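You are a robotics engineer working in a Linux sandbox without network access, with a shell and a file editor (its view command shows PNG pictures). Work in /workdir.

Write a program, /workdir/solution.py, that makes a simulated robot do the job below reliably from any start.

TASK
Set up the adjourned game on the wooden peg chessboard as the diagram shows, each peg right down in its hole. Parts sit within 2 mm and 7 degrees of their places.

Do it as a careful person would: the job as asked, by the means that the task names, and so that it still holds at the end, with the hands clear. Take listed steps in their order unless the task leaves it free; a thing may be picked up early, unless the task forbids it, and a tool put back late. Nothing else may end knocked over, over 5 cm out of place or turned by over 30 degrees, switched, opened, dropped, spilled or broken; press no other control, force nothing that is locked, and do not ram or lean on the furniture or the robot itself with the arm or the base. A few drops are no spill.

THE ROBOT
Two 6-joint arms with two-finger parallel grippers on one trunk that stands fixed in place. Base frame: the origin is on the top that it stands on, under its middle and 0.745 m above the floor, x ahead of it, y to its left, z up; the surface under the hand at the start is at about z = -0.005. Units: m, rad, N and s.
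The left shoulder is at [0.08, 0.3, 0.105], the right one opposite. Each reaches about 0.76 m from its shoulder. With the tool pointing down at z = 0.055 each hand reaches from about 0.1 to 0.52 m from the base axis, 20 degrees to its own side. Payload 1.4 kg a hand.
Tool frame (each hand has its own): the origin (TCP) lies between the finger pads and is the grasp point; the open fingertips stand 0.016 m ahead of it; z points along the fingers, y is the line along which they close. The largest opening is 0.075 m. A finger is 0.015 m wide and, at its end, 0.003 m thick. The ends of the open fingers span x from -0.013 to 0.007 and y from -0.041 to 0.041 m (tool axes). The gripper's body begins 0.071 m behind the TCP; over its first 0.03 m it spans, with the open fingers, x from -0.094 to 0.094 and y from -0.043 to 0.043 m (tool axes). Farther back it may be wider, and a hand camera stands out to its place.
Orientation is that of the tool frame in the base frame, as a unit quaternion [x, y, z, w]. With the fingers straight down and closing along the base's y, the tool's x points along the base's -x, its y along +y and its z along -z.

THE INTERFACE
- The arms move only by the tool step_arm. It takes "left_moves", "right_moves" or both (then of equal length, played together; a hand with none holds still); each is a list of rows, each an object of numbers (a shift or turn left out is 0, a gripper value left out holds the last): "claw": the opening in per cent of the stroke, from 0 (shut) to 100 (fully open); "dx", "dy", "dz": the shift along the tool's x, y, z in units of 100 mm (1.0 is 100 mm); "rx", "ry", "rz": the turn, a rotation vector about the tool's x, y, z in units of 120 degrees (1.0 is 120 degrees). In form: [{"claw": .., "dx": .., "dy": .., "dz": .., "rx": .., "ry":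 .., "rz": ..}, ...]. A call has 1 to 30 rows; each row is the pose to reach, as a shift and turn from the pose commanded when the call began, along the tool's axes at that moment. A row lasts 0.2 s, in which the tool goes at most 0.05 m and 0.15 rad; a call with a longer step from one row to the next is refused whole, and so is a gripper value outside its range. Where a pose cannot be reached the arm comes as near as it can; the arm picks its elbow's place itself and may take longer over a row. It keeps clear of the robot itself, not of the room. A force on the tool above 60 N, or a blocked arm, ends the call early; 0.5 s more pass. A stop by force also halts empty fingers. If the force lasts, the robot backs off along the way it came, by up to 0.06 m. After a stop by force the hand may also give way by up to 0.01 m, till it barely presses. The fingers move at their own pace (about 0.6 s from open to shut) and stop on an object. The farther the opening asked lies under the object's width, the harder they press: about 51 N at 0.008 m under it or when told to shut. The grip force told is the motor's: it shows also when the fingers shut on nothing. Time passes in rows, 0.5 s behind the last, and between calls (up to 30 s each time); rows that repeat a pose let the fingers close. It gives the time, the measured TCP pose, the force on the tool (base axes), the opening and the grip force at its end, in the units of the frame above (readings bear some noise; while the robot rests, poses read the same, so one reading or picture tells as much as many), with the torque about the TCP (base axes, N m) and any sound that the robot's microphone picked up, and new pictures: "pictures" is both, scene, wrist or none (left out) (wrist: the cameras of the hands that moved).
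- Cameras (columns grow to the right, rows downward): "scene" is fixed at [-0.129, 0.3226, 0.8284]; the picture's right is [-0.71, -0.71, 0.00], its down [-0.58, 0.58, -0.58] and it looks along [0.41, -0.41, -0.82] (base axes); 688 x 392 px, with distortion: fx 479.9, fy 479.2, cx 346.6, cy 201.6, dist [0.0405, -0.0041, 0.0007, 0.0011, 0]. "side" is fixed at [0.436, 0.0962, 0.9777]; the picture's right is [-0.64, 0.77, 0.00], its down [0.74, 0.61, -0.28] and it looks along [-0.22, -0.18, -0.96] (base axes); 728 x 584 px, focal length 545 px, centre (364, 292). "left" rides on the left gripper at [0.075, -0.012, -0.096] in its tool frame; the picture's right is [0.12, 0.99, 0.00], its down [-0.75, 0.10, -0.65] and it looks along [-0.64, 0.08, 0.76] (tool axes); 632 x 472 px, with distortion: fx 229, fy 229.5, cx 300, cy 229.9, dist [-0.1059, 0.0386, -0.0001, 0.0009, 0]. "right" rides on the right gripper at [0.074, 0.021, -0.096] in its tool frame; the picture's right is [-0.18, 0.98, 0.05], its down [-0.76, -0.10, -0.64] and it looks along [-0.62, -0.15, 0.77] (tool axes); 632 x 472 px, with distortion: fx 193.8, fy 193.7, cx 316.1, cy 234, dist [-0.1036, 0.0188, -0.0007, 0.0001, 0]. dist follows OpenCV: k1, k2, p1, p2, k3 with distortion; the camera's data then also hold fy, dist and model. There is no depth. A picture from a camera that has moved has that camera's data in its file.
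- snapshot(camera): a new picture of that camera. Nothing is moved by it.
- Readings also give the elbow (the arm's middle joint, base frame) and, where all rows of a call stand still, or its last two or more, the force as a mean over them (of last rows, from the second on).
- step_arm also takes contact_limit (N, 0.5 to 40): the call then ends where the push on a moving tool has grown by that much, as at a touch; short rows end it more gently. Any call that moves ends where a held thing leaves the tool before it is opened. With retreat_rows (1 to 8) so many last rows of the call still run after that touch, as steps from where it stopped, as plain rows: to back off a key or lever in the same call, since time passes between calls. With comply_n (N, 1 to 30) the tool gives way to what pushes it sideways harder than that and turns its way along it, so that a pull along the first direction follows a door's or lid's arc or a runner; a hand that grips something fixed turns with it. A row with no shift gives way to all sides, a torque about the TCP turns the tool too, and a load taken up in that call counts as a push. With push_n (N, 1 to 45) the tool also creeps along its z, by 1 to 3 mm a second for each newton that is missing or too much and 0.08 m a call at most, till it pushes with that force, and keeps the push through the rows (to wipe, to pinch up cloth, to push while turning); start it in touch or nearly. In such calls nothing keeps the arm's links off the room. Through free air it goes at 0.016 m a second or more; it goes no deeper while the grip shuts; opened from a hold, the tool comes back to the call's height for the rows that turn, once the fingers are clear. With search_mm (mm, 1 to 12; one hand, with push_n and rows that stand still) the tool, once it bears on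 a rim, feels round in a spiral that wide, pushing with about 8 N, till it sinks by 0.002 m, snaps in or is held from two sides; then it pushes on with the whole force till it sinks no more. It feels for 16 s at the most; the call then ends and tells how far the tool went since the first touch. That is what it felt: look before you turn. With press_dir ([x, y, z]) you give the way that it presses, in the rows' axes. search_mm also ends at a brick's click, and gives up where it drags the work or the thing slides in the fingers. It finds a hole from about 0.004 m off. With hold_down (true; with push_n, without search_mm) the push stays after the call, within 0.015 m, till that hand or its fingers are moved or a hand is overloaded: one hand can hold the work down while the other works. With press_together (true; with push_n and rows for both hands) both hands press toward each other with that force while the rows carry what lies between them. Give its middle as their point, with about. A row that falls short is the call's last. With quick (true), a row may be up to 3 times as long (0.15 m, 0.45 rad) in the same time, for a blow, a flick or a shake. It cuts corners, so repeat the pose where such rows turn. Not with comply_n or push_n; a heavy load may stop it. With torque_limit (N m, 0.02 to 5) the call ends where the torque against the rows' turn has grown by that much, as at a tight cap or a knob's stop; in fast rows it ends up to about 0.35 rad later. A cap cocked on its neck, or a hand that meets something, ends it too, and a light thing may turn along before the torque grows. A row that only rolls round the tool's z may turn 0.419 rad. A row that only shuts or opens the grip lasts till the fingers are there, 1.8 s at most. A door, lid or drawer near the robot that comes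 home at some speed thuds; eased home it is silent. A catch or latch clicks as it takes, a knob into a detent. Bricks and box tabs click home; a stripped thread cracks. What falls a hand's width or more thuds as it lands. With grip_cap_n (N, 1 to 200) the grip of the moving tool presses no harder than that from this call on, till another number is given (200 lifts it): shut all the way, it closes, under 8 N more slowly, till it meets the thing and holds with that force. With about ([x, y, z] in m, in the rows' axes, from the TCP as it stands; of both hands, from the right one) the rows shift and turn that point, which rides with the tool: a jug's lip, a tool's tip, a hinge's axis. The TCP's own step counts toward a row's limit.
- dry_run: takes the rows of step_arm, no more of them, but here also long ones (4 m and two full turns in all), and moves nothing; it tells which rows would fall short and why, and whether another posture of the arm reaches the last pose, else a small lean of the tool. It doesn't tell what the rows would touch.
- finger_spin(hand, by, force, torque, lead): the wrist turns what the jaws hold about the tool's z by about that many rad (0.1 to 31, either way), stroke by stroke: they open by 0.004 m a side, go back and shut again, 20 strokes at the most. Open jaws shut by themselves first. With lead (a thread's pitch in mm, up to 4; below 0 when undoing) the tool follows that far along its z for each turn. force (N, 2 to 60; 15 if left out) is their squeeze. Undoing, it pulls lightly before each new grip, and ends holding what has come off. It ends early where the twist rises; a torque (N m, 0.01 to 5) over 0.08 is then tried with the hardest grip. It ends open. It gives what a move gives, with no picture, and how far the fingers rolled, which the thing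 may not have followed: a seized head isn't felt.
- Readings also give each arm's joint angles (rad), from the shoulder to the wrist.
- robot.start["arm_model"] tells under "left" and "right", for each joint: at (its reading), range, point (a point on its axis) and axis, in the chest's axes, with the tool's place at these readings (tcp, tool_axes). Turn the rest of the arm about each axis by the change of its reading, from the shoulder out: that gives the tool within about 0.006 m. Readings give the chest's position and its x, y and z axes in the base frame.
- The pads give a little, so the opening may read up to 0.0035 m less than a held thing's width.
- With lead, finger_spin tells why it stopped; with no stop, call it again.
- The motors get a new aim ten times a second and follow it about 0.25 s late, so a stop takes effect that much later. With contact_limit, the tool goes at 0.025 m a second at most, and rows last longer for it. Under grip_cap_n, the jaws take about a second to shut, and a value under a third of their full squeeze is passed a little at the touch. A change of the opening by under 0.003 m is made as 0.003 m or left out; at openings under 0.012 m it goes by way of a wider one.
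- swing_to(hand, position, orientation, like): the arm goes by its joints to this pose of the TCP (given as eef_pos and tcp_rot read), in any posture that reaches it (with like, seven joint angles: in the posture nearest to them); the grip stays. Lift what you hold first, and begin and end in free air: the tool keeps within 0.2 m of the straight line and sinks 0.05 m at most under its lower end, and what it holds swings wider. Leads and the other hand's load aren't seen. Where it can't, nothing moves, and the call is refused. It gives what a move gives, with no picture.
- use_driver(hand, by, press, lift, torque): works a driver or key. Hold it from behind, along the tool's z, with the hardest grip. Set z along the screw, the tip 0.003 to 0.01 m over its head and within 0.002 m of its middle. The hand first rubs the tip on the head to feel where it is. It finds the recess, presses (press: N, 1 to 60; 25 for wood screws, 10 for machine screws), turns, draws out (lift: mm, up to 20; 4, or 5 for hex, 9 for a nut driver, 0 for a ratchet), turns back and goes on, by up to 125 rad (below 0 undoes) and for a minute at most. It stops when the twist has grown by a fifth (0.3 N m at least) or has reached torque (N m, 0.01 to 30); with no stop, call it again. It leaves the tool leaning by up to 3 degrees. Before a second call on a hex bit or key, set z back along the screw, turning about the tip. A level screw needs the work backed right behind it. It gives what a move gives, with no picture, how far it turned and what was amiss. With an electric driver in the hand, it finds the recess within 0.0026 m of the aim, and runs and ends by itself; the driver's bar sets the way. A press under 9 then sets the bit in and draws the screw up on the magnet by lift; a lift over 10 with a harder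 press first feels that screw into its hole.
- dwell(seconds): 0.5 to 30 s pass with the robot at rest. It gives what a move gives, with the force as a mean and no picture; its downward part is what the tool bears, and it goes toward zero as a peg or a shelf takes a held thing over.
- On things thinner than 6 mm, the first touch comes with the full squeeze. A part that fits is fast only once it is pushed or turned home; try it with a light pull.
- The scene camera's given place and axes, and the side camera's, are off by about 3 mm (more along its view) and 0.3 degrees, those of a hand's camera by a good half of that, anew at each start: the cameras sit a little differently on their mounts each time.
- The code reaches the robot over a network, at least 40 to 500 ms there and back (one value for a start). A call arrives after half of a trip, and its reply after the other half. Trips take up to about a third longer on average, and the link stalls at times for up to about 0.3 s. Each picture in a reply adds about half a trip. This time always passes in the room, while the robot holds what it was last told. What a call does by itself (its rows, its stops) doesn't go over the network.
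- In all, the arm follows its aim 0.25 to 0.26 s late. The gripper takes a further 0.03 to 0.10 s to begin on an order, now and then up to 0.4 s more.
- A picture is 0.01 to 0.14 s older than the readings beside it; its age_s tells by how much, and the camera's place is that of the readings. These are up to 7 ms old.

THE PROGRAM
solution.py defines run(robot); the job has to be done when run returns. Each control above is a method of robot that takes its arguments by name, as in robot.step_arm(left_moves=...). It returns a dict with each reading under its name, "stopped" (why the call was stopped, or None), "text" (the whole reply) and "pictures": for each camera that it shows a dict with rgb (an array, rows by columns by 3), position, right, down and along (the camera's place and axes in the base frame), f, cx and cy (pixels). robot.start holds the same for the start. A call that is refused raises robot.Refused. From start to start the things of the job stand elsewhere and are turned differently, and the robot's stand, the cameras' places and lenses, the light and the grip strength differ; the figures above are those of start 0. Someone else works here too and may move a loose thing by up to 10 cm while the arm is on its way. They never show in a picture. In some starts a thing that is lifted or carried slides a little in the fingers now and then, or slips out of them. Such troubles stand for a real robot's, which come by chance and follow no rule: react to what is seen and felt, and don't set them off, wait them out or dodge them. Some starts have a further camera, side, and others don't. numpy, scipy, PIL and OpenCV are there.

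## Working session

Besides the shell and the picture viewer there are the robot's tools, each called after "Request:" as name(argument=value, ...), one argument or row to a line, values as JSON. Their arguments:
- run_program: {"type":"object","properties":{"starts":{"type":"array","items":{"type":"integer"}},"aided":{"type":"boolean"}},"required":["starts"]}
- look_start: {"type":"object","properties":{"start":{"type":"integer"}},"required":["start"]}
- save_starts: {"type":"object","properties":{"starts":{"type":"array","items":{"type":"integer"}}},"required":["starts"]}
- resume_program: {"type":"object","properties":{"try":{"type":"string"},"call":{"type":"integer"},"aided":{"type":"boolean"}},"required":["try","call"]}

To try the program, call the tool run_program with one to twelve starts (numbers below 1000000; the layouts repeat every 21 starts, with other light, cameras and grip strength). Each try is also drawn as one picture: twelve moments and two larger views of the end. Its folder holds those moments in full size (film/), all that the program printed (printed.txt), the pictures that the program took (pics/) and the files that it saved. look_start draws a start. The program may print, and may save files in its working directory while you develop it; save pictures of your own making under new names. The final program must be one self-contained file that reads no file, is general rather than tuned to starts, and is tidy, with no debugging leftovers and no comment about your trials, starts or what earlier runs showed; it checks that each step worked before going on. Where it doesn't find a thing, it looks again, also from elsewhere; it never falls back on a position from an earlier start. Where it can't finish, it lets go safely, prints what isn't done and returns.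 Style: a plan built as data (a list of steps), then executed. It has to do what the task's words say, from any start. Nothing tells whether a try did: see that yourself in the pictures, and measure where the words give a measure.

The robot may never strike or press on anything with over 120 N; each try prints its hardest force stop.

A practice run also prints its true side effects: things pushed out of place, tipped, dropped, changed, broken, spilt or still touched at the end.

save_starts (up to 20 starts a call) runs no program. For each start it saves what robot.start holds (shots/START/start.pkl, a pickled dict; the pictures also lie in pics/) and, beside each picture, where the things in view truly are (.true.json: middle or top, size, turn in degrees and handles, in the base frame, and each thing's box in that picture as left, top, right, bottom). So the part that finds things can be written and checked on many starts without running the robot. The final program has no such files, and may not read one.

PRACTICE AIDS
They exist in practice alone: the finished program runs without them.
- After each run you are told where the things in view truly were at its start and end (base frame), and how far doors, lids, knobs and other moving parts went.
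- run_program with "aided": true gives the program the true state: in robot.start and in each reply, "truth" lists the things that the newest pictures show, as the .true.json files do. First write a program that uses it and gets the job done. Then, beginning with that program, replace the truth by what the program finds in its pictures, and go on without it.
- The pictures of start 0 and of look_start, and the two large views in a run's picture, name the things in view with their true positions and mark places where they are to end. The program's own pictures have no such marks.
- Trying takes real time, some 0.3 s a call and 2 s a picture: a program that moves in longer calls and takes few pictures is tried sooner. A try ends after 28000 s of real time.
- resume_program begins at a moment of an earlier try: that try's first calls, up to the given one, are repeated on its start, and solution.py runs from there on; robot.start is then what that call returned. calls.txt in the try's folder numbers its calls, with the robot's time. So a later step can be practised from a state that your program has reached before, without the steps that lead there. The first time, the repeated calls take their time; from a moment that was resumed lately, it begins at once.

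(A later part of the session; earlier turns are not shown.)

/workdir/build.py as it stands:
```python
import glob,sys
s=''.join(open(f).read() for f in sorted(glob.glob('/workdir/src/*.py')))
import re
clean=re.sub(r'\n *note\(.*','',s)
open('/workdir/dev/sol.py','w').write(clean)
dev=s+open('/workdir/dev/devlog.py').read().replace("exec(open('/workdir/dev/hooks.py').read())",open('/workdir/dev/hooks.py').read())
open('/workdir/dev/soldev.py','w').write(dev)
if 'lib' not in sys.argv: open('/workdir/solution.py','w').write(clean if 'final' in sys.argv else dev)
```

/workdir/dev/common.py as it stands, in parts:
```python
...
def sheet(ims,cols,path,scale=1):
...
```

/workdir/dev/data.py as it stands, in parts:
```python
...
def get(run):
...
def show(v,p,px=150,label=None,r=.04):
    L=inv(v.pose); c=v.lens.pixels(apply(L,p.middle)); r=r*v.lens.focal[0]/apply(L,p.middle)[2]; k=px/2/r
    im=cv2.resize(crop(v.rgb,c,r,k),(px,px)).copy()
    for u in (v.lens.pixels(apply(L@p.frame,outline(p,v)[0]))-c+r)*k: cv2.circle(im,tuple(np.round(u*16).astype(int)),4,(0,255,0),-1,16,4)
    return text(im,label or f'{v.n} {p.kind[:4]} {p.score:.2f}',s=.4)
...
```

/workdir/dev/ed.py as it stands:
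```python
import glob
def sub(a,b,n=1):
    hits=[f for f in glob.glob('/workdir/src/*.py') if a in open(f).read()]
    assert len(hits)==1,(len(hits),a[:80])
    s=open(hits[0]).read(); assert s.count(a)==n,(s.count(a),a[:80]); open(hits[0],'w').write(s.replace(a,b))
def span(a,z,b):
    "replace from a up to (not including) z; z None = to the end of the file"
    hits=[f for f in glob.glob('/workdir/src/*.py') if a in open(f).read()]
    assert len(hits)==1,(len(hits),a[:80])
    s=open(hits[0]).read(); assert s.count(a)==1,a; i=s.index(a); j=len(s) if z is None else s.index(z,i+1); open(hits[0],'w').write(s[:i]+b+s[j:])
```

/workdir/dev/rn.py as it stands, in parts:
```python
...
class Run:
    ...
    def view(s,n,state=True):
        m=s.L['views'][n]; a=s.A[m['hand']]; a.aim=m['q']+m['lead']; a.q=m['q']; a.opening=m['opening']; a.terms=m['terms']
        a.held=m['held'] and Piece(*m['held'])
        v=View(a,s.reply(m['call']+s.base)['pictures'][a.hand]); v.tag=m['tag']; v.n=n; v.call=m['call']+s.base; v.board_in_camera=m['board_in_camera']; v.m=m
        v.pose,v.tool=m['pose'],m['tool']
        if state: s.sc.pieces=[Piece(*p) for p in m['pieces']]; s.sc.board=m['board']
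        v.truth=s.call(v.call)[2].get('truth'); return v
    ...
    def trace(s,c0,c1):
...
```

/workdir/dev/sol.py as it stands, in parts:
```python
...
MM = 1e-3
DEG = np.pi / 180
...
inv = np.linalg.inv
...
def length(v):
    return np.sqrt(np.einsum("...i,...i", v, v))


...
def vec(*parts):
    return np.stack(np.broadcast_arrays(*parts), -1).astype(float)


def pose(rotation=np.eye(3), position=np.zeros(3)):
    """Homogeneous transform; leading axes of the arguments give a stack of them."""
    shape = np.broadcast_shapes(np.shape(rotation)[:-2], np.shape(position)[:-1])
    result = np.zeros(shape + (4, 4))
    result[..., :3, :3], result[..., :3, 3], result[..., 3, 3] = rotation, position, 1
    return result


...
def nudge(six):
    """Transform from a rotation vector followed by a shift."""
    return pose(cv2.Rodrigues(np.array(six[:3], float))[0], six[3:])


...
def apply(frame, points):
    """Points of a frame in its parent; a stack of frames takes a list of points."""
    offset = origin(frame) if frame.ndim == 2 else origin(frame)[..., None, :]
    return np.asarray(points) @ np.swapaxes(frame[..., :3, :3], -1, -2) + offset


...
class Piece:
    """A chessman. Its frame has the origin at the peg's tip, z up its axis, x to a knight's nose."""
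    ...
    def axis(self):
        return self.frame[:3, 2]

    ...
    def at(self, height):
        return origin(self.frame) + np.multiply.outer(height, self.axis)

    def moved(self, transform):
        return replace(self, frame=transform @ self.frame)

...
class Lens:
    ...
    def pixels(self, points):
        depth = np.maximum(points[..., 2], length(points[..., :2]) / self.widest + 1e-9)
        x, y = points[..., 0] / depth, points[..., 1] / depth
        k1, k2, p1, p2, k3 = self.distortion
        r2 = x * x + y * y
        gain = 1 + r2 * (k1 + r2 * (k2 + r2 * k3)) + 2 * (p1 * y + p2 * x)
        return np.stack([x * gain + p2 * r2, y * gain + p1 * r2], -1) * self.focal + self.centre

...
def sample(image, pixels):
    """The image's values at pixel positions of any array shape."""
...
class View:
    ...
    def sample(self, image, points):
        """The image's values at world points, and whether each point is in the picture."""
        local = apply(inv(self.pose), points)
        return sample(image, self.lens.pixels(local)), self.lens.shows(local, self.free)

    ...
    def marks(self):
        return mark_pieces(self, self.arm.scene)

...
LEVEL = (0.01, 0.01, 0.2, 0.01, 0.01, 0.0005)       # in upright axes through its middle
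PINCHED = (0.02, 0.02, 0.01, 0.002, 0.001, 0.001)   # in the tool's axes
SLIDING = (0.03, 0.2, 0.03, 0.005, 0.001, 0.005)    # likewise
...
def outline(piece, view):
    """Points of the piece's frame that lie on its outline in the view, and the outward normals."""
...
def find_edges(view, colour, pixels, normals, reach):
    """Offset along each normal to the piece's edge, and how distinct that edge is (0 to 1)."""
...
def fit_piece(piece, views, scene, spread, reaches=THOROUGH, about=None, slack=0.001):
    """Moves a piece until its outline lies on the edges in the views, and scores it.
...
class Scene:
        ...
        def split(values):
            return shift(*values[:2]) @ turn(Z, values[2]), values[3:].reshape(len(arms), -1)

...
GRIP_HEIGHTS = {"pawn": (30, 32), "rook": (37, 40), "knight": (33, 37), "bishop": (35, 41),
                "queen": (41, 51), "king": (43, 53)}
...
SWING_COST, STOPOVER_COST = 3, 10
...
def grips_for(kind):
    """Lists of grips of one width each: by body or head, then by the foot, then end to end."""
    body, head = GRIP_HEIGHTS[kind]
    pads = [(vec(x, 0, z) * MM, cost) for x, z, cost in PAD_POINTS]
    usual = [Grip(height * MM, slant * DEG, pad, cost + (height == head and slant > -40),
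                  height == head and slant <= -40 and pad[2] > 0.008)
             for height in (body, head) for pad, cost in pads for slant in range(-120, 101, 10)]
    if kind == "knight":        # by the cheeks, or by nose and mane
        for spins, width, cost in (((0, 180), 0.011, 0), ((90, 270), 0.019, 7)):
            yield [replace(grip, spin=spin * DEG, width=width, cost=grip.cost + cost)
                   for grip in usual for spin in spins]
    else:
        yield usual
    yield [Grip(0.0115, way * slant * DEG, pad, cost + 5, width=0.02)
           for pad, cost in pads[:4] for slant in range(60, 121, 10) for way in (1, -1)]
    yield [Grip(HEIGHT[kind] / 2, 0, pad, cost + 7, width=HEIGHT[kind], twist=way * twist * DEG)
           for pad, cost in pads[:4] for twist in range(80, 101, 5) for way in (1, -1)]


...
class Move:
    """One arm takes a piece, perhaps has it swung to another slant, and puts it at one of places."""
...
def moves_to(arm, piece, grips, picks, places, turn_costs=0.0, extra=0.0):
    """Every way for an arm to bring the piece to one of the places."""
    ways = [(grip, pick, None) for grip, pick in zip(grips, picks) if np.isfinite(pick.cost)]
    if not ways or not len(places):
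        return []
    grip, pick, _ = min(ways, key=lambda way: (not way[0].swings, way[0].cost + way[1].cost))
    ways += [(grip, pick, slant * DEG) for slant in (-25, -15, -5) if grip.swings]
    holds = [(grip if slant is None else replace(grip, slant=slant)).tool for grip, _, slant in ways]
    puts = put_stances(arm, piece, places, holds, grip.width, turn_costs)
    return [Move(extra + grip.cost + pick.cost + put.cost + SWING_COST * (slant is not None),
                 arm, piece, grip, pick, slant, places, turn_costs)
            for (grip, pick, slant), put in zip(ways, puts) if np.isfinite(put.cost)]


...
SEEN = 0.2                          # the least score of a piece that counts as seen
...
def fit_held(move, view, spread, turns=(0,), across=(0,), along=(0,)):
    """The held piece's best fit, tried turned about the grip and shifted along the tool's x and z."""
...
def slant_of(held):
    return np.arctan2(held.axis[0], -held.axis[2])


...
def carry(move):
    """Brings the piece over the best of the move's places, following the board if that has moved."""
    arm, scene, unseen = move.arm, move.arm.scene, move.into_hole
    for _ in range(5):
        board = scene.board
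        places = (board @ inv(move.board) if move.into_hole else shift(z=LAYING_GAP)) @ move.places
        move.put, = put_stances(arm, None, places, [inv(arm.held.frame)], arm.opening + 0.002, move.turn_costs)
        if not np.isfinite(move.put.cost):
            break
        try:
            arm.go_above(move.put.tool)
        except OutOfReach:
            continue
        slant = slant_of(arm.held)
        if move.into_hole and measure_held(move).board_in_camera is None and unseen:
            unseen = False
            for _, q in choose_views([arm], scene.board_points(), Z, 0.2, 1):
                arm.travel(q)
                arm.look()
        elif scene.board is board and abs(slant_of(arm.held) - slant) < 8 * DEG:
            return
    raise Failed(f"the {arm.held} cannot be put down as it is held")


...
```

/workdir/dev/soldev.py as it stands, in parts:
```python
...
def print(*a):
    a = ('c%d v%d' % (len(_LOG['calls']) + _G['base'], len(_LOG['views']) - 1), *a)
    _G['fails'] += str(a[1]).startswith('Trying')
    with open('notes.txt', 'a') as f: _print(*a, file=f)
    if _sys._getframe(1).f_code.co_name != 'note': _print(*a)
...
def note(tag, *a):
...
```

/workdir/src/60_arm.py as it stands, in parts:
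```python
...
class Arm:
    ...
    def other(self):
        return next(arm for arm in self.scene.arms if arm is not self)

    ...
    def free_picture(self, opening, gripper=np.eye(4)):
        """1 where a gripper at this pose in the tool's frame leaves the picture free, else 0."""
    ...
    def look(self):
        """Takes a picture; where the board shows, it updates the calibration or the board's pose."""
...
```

```bash
cd /workdir/dev && cat > hv.py <<'E'
from rn import *
import sys
ims=[]
for arg in sys.argv[1:]:
    r,ns=arg.split(':'); R=Run(r)
    for n in map(int,ns.split(',')):
        v=R.view(n); p=Piece(*v.m['fit'])
        ims.append(show(v,p,260,f'{r[9:]} v{n} {p.kind} {p.score:.2f}',r=.04))
sheet(ims,5,'/workdir/v/hv.png')
E
python hv.py 020_start9:53,72,73,74,77 020_start7:43,44,46,56,50; python -c "
from rn import *
R=Run('020_start9'); R.trace(255,272); R.trace(216,220)"
```

```text
255 step_ l 3 p [153 305  24] q [ 35 -12 248 124  10 125] lag [  5   4   8 -11  11  -5] F [ 0 -1  0] w22 
256 step_ l 1 p [151 305  19] q [ 35 -12 250 121  10 125] lag [  9 -13  10 -14  11  -7] F [ 1  0 -1] w22 
257 step_ l 2 p [150 306  19] q [ 35 -13 250 121  10 124] lag [  7  -5   6 -11   9  -4] F [0 0 0] w14 
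258 step_ l 3 p [151 306  39] q [ 35 -18 245 131  10 124] lag [  2 -12  -7  12   5  -4] F [ 0  0 -1] w14 
259 step_ l 8 p [152 307 108] q [ 49 -64 234 150   1 108] lag [  0  -5 -10  20  -9  -4] F [ 1 -1 -1] w14 
260 step_ l 18 p [248   4 188] q [-61   1 180  86 -72  47] lag [ -5  12 -14  -9  -9 -11] F [0 0 0] w14 
261 swing l 0 p [248   4 188] q [-61   1 180  86 -72  47] lag [ -5  10 -12  -9  -9 -12] F [-1  1 -1] w14 
262 snap left
263 step_ r 18 p [197 -17 237] q [129 -35 184  85  -9  87] lag [  3   2 -18  -4  -3  11] F [ 0 -1 -1] w0 
264 swing r 0 p [197 -17 236] q [129 -35 184  85  -8  87] lag [  4   1 -17  -6  -7   9] F [ 1  0 -1] w0 
265 step_ r 3 p [207   3 224] q [128 -30 187  75  -9  89] lag [-4  4  9 -9 -7  6] F [-1  0  1] w0 
266 step_ r 5 p [217  24 200] q [127 -23 191  64  -7  89] lag [ -2   9  13 -17   5   5] F [-1 -1  1] w0 
267 step_ r 7 p [215  13 191] q [127 -30 202  57  -7  90] lag [-3 -9 13  2  4  5] F [1 0 1] w0 
268 step_ r 9 p [213   4 185] q [125 -36 210  51  -5  91] lag [-3 -3 18 32 -6  0] F [1 1 3] w0 
269 step_ r 13 p [216 -19 163] q [121 -40 218  53  -3  94] lag [0 0 0 0 0 0] F [0 1 0] w0 stopped in row 10 (left hand): the held 
270 step_ r 8 p [198 -58 205] q [122 -55 209  77  -3  93] lag [  7  -7 -16  11  -7  -6] F [-1  0 -1] w0 
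271 swing r 0 p [198 -58 204] q [122 -55 210  77  -4  93] lag [-1  0 -1  1  2  3] F [-1  1 -1] w0 
272 step_ r 1 p [198 -58 204] q [122 -55 209  77  -4  93] lag [-1 -2  1 -2  1  2] F [0 0 0] w0 
216 step_ r 15 p [ 232 -303  205] q [  0 -29 174 149   1   1] lag [  0 -10  10   6 -11  -9] F [1 0 0] w25 
217 swing r 0 p [ 232 -303  205] q [  0 -29 174 149   1   1] lag [ -2 -10  10   6  -9  -8] F [1 0 1] w25 
218 step_ l 11 p [162 335 135] q [ 88 -47 221 150 -26  27] lag [ 245  -72  197   17 -121  108] F [ 1  0 -1] w27 
219 swing_to it found no way there; nothing moved
220 swing l 0 p [162 335 135] q [ 87 -47 221 150 -26  27] lag [ 2  0  0  1 -2  1] F [0 1 0] w27 
```

View /workdir/v/hv.png

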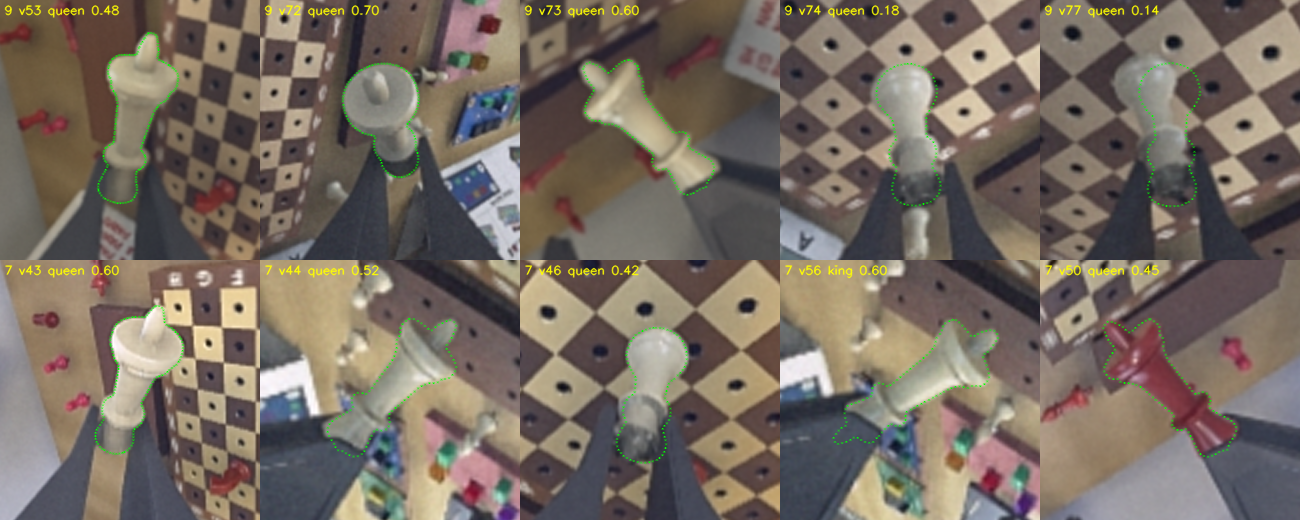

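```bash
cd /workdir/dev && cat > dbg.py <<'E'
from rn import *
import sys
ims=[]
for arg in sys.argv[1:]:
    r,ns=arg.split(':'); R=Run(r)
    for n in map(int,ns.split(',')):
        v=R.view(n); p=Piece(*(v.m.get('fit') or Piece(*R.L['views'][n+1]['held']).moved(v.tool).__dict__.values()))
        pts,nr=outline(p,v); px=v.lens.pixels(apply(inv(v.pose)@p.frame,pts))
        e,s=find_edges(v,p.colour,px,nr,1.1); seen=(sample(v.free,px+nr)>0)
        print(r,n,'n',len(px),seen.sum(),'strength %.2f'%s[seen].mean(),'err mean %.2f sd %.2f'%(e[seen].mean(),e[seen].std()))
        c=px.mean(0).astype(int); x0,y0=c-40; Zm=5
        im=cv2.resize(v.rgb[y0:y0+80,x0:x0+80,::-1],None,fx=Zm,fy=Zm,interpolation=cv2.INTER_CUBIC).copy()
        for a,b,k in zip(px,s,seen):
            if k: cv2.circle(im,tuple(((a-(x0,y0)+.5)*Zm).astype(int).tolist()),1,(0,int(255*b),int(255*(1-b))),-1)
        ims+= [im,cv2.resize((v.marks[y0//2:y0//2+40,x0//2:x0//2+40]*[255,255,60]).astype(np.uint8),(400,400),interpolation=0)]
sheet(ims,4,'/workdir/v/dbg.png')
E
python dbg.py 020_start9:74,75 019_start8:127 020_start7:46
```

```text
020_start9 74 n 95 72 strength 0.73 err mean 0.29 sd 1.12
020_start9 75 n 95 74 strength 0.72 err mean 0.19 sd 1.30
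019_start8 127 n 98 61 strength 0.31 err mean -0.65 sd 1.00
020_start7 46 n 93 66 strength 0.77 err mean 0.20 sd 0.83
```

View /workdir/v/dbg.png

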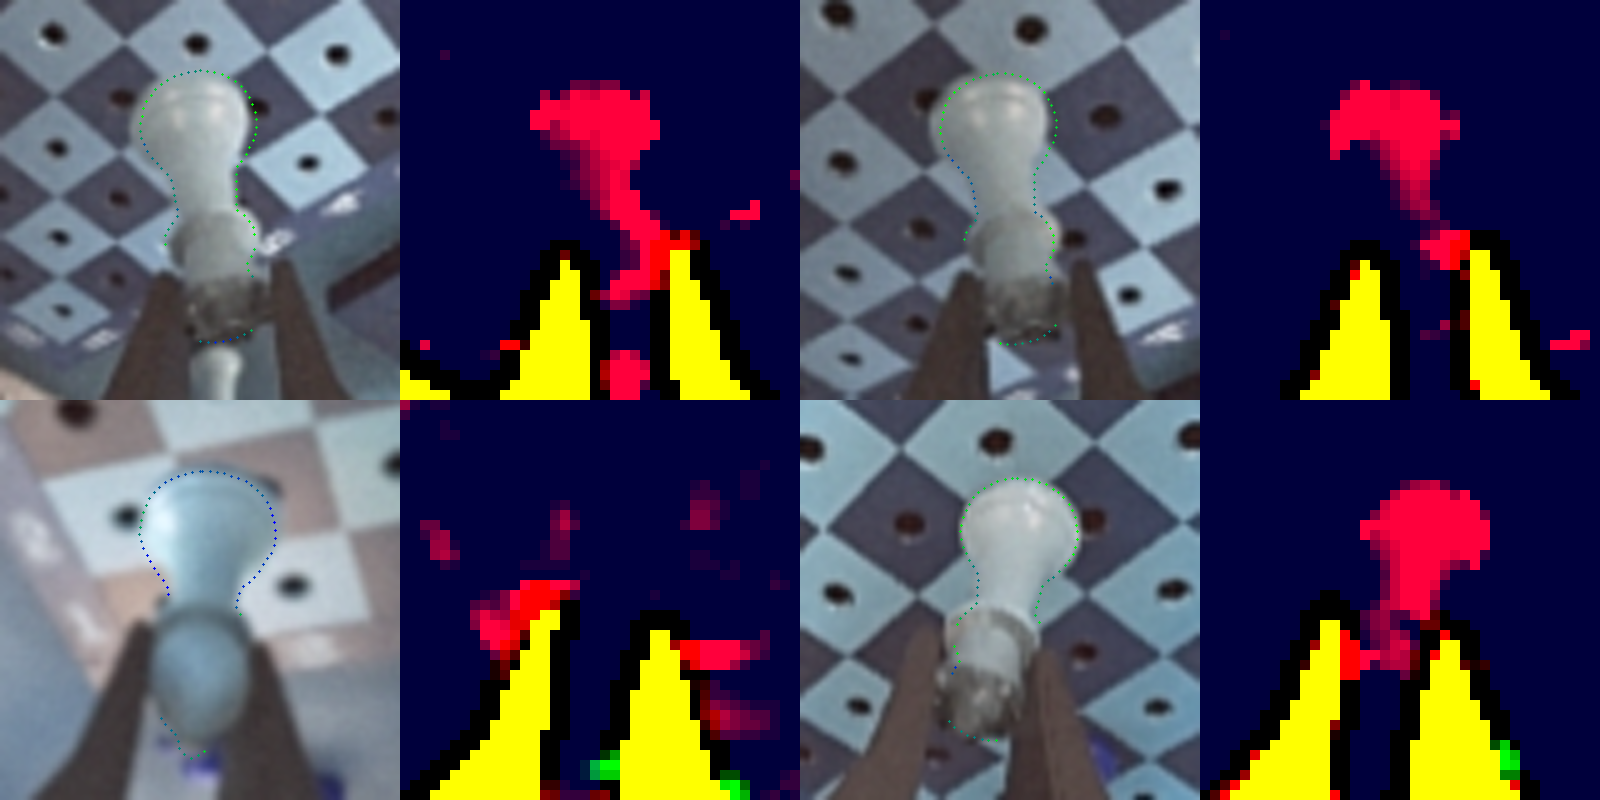

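```bash
cd /workdir/dev && grep -n "def fit_held" -A42 ../src/80_handling.py | head -60
```

```text
57:def fit_held(move, view, spread, turns=(0,), across=(0,), along=(0,)):
58-    """The held piece's best fit, tried turned about the grip and shifted along the tool's x and z."""
59-    held, tool, scene = move.arm.held, move.arm.tool, move.arm.scene
60-    pivot = pose(position=held.at(move.grip.height))
61-    fits = [fit_piece(held.moved(tool @ shift(x, 0, z) @ pivot @ turn(Y, angle) @ inv(pivot)), [view], scene,
62-                      spread, about=tool @ shift(x, 0, z) @ pivot, slack=1e-4)
63-            for angle, x, z in itertools.product(turns, across, along)]
64-    return max(fits, key=lambda fit: fit.score).moved(inv(tool))
65-
66-
67-def measure_held(move):
68-    """Looks how the piece sits in the fingers; it may have slid or turned."""
69-    view = move.arm.look()
70-    seen = fit_held(move, view, PINCHED, across=(0, -0.004, 0.004))
71-    if seen.score < 0.4:
72-        turned = fit_held(move, view, PINCHED, np.arange(-32, 33, 8) * DEG, along=(0, 0.008))
73-        seen = turned if turned.score > seen.score + 0.12 else seen
74-    note("held", move.arm, seen)
75-    if seen.score > SEEN:
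76-        move.arm.held = seen
77-    return view
78-
79-
80-def measure_slant(move, turns):
81-    """Looks with the other hand's camera by about which of turns the piece has swung."""
82-    holder = move.arm
83-    view = holder.other.look()
84-    view.free *= holder.other.free_picture(holder.opening, inv(view.tool) @ holder.tool)
85-    seen = fit_held(move, view, SLIDING, turns, (0, -0.005, 0.005), (0, -0.005, 0.005))
86-    note("side", move.arm, seen)
87-    if seen.score < SEEN:
88-        seen = fit_held(move, holder.look(), SLIDING, turns)
89-    holder.held = seen
90-
91-
92-def slant_of(held):
93-    return np.arctan2(held.axis[0], -held.axis[2])
94-
95-
96-def swing(move):
97-    """Turns the piece peg down in the fingers by pushing its foot with the other hand."""
98-    holder, pusher = move.arm, move.arm.other
99-    side = np.sign(holder.stand[1, 3])
```

```bash
cd /workdir/dev && cat > e3.py <<'E'
from ed import *
span('def fit_held(move','def slant_of','''def fit_held(move, view, spread, leans=(0,), turns=(0,), across=(0,), along=(0,)):
    """The held piece's best fit, tried turned about the tool's x and y and shifted along its x and z."""
    held, tool = move.arm.held, move.arm.tool
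    pivot = pose(position=held.at(move.grip.height))
    starts = [tool @ pivot @ nudge(six) for six in itertools.product(leans, turns, [0], across, [0], along)]
    fits = [fit_piece(held.moved(start @ inv(pivot)), [view], move.arm.scene, spread, about=start, slack=1e-4)
            for start in starts]
    return max(fits, key=lambda fit: fit.score).moved(inv(tool))


def measure_held(move):
    """Looks how the piece sits in the fingers; it may have slid or turned."""
    view, leans = move.arm.look(), vec(0, -7, 7) * DEG
    seen = fit_held(move, view, PINCHED, leans, across=(0, -0.004, 0.004))
    if seen.score < 0.4:
        turned = fit_held(move, view, PINCHED, leans, np.arange(-32, 33, 8) * DEG, along=(0, 0.008))
        seen = turned if turned.score > seen.score + 0.12 else seen
    note("held", move.arm, seen)
    if seen.score > SEEN / 2:
        move.arm.held = seen
    return view


def measure_slant(move, turns):
    """Looks with the other hand's camera by about which of turns the piece has swung."""
    holder, shifts = move.arm, (0, -0.005, 0.005)
    view = holder.other.look()
    view.free *= holder.other.free_picture(holder.opening, inv(view.tool) @ holder.tool)
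    seen = fit_held(move, view, SLIDING, turns=turns, across=shifts, along=shifts)
    note("side", move.arm, seen)
    holder.held = seen if seen.score > SEEN else fit_held(move, holder.look(), SLIDING, turns=turns)


''')
sub('PINCHED = (0.02, 0.02, 0.01, 0.002, 0.001, 0.001)  ','PINCHED = (0.1, 0.02, 0.01, 0.003, 0.001, 0.001)   ')
sub('''        slant = slant_of(arm.held)
        if move.into_hole''','''        axis = arm.held.axis
        if move.into_hole''')
sub('abs(slant_of(arm.held) - slant) < 8 * DEG','length(arm.held.axis - axis) < 8 * DEG')
sub('''    grip, pick, _ = min(ways, key=lambda way: (not way[0].swings, way[0].cost + way[1].cost))
''','''    grip, pick, _ = min(ways, key=lambda way: (not way[0].swings, 3 * way[0].cost + way[1].cost))
''')
sub('''    return [Move(extra + grip.cost + pick.cost + put.cost + SWING_COST * (slant is not None),
''','''    swing_cost = SWING_COST + 2 * grip.cost     # a poor grip is worse when it is a light one
    return [Move(extra + grip.cost + pick.cost + put.cost + swing_cost * (slant is not None),
''')
sub('((90, 270), 0.019, 7)','((90, 270), 0.019, 3)')
E
python e3.py; python ../build.py lib; cat > heldy.py <<'E'
from rn import *
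import glob,os,types
for name,sp in {'cur':S.PINCHED}.items():
  for r in ['020_start7','020_start9','019_start8','019_start3']:
    R=Run(r); V=R.L['views']; out=[]
    for n,m in enumerate(V):
        if m['tag']!='measure_held': continue
        v=R.view(n); a=v.arm; h=a.held
        if abs(slant_of(h))>.7 or (r<'020' and V[n-1]['held']): continue
        hh=min(GRIP_HEIGHTS[h.kind],key=lambda x:abs(h.at(x*MM)[2]-.009))*MM
        mv=types.SimpleNamespace(arm=a,grip=types.SimpleNamespace(height=hh)); a.look=lambda:v
        t=time.time(); measure_held(mv); p=a.held
        out.append('v%d %s%s %.2f lean %.0f>%.0f dsl %.0f %.1fs'%(n,h.colour[0],h.kind[:2],p.score,h.axis[1]/DEG,p.axis[1]/DEG,(slant_of(p)-slant_of(h))/DEG,time.time()-t))
    print(r,' | '.join(out))
E
python heldy.py
```

```text
020_start7 v39 rkn 0.54 lean 0>-1 dsl 0 0.2s | v40 rkn 0.55 lean -0>-1 dsl 0 0.2s | v45 cqu 0.62 lean -1>-8 dsl 0 0.2s | v46 cqu 0.50 lean -4>-7 dsl -0 0.3s | v51 rqu 0.65 lean 2>4 dsl 1 0.3s | v52 rqu 0.59 lean 3>5 dsl 0 0.3s | v57 cki 0.59 lean 1>-0 dsl 1 0.2s | v58 cki 0.57 lean 0>0 dsl 0 0.2s | v70 rki 0.75 lean 1>5 dsl 0 0.2s | v71 rki 0.71 lean 4>5 dsl 0 0.2s
020_start9 v39 rkn 0.61 lean 0>-1 dsl -0 0.2s | v40 rkn 0.62 lean -0>-2 dsl -0 0.2s | v43 rkn 0.49 lean 0>-2 dsl -0 0.2s | v44 rkn 0.52 lean -0>0 dsl 0 0.2s | v74 cqu 0.51 lean 1>8 dsl -0 0.2s | v75 cqu 0.46 lean 1>9 dsl -0 0.2s | v76 cqu 0.51 lean 1>10 dsl -1 0.2s | v77 cqu 0.52 lean 1>12 dsl -0 0.2s | v94 rqu 0.73 lean -1>-7 dsl -0 0.2s | v95 rqu 0.70 lean -5>-7 dsl 0 0.2s | v100 cki 0.47 lean 1>2 dsl 1 0.3s | v101 cki 0.57 lean 1>2 dsl 1 0.2s | v106 rki 0.67 lean -0>0 dsl 0 0.2s | v107 rki 0.56 lean 0>0 dsl 0 0.2s
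019_start8 v38 cpa 0.41 lean -0>-1 dsl 0 0.3s | v42 cpa 0.44 lean 0>1 dsl -0 0.2s | v46 cpa 0.63 lean 0>3 dsl 0 0.2s | v50 rpa 0.68 lean -0>-2 dsl 0 0.2s | v54 rpa 0.68 lean -0>0 dsl 0 0.2s | v58 rpa 0.73 lean 0>0 dsl 0 0.3s | v62 cro 0.54 lean -0>2 dsl 0 0.2s | v67 rro 0.69 lean -0>1 dsl -0 0.2s | v71 ckn 0.64 lean 0>0 dsl 0 0.2s | v114 rkn 0.67 lean -0>-1 dsl -0 0.2s | v118 rbi 0.63 lean -0>-2 dsl 0 0.3s
019_start3 v34 cpa 0.68 lean 0>3 dsl 0 0.2s | v38 cpa 0.61 lean -0>-0 dsl -0 0.3s | v42 cpa 0.65 lean 0>0 dsl -0 0.3s | v46 rpa 0.46 lean -0>-3 dsl -0 0.3s | v50 rpa 0.53 lean -0>-2 dsl 0 0.2s | v54 rpa 0.45 lean 0>-1 dsl -0 0.3s | v58 cro 0.48 lean 0>-0 dsl 0 0.2s | v62 rro 0.70 lean -0>0 dsl 0 0.2s | v66 ckn 0.50 lean 0>-1 dsl 0 0.2s | v70 rkn 0.63 lean 0>0 dsl 0 0.2s | v74 rkn 0.65 lean 0>-1 dsl 0 0.2s | v78 cbi 0.63 lean -0>-3 dsl 0 0.2s | v82 rbi 0.50 lean 0>-0 dsl 0 0.2s
```

```bash
cd /workdir/dev && python - <<'E'
from ed import *
sub('''        for spins, width, cost in (((0, 180), 0.011, 0), ((90, 270), 0.019, 3)):
            yield [replace(grip, spin=spin * DEG, width=width, cost=grip.cost + cost)
''','''        for spins, width, cost in (((0, 180), 0.011, 0), ((90, 270), 0.019, 8)):
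            yield [replace(grip, spin=spin * DEG, width=width, cost=grip.cost + cost / (1 + 3 * grip.swings))
''')
E
cd ..; grep -h "put .* knight" runs/01[89]*/notes.txt runs/020*/notes.txt | grep "0/0" | sed 's/.*put \(.*\) score.*yaw \([-0-9]*\).*/\1 \2/' | tr '\n' ';'; cat > dev/hooks.py <<'E'
_MAXT, _MAXF = 3600, 5
E
python build.py
```

```text
c427 v65   put cream knight score 0.47>0.74 d [-0.6  0.  -0. ] err[-0.6  0.  -0.5] tilt 0/0;c459 v69   put red knight score 0.47>0.53 d [ 0.2  0.2 -0.1] err[ 0.2  0.2 -0.6] tilt 0/0;c411 v69   put cream knight score 0.55>0.70 d [ 0.7  0.7 -0. ] err[ 0.7  0.7 -0.5] tilt 0/0;c449 v73   put red knight score 0.39>0.58 d [-0.   0.  -0.1] err[-0.   0.  -0.6] tilt 0/0;c398 v65   put cream knight score 0.50>0.72 d [ 0.2  0.3 -0. ] err[ 0.3 -0.4  0.5] tilt 0/0;cream knight -1;cream knight -1;red knight 19;red knight -1;cream knight 7;red knight 19;red knight -1;cream knight 0;cream knight -53;cream knight -1;red knight 66;red knight 0;cream knight -51;cream knight 0;red knight 179;red knight 0;red knight 30;red knight -1;
```

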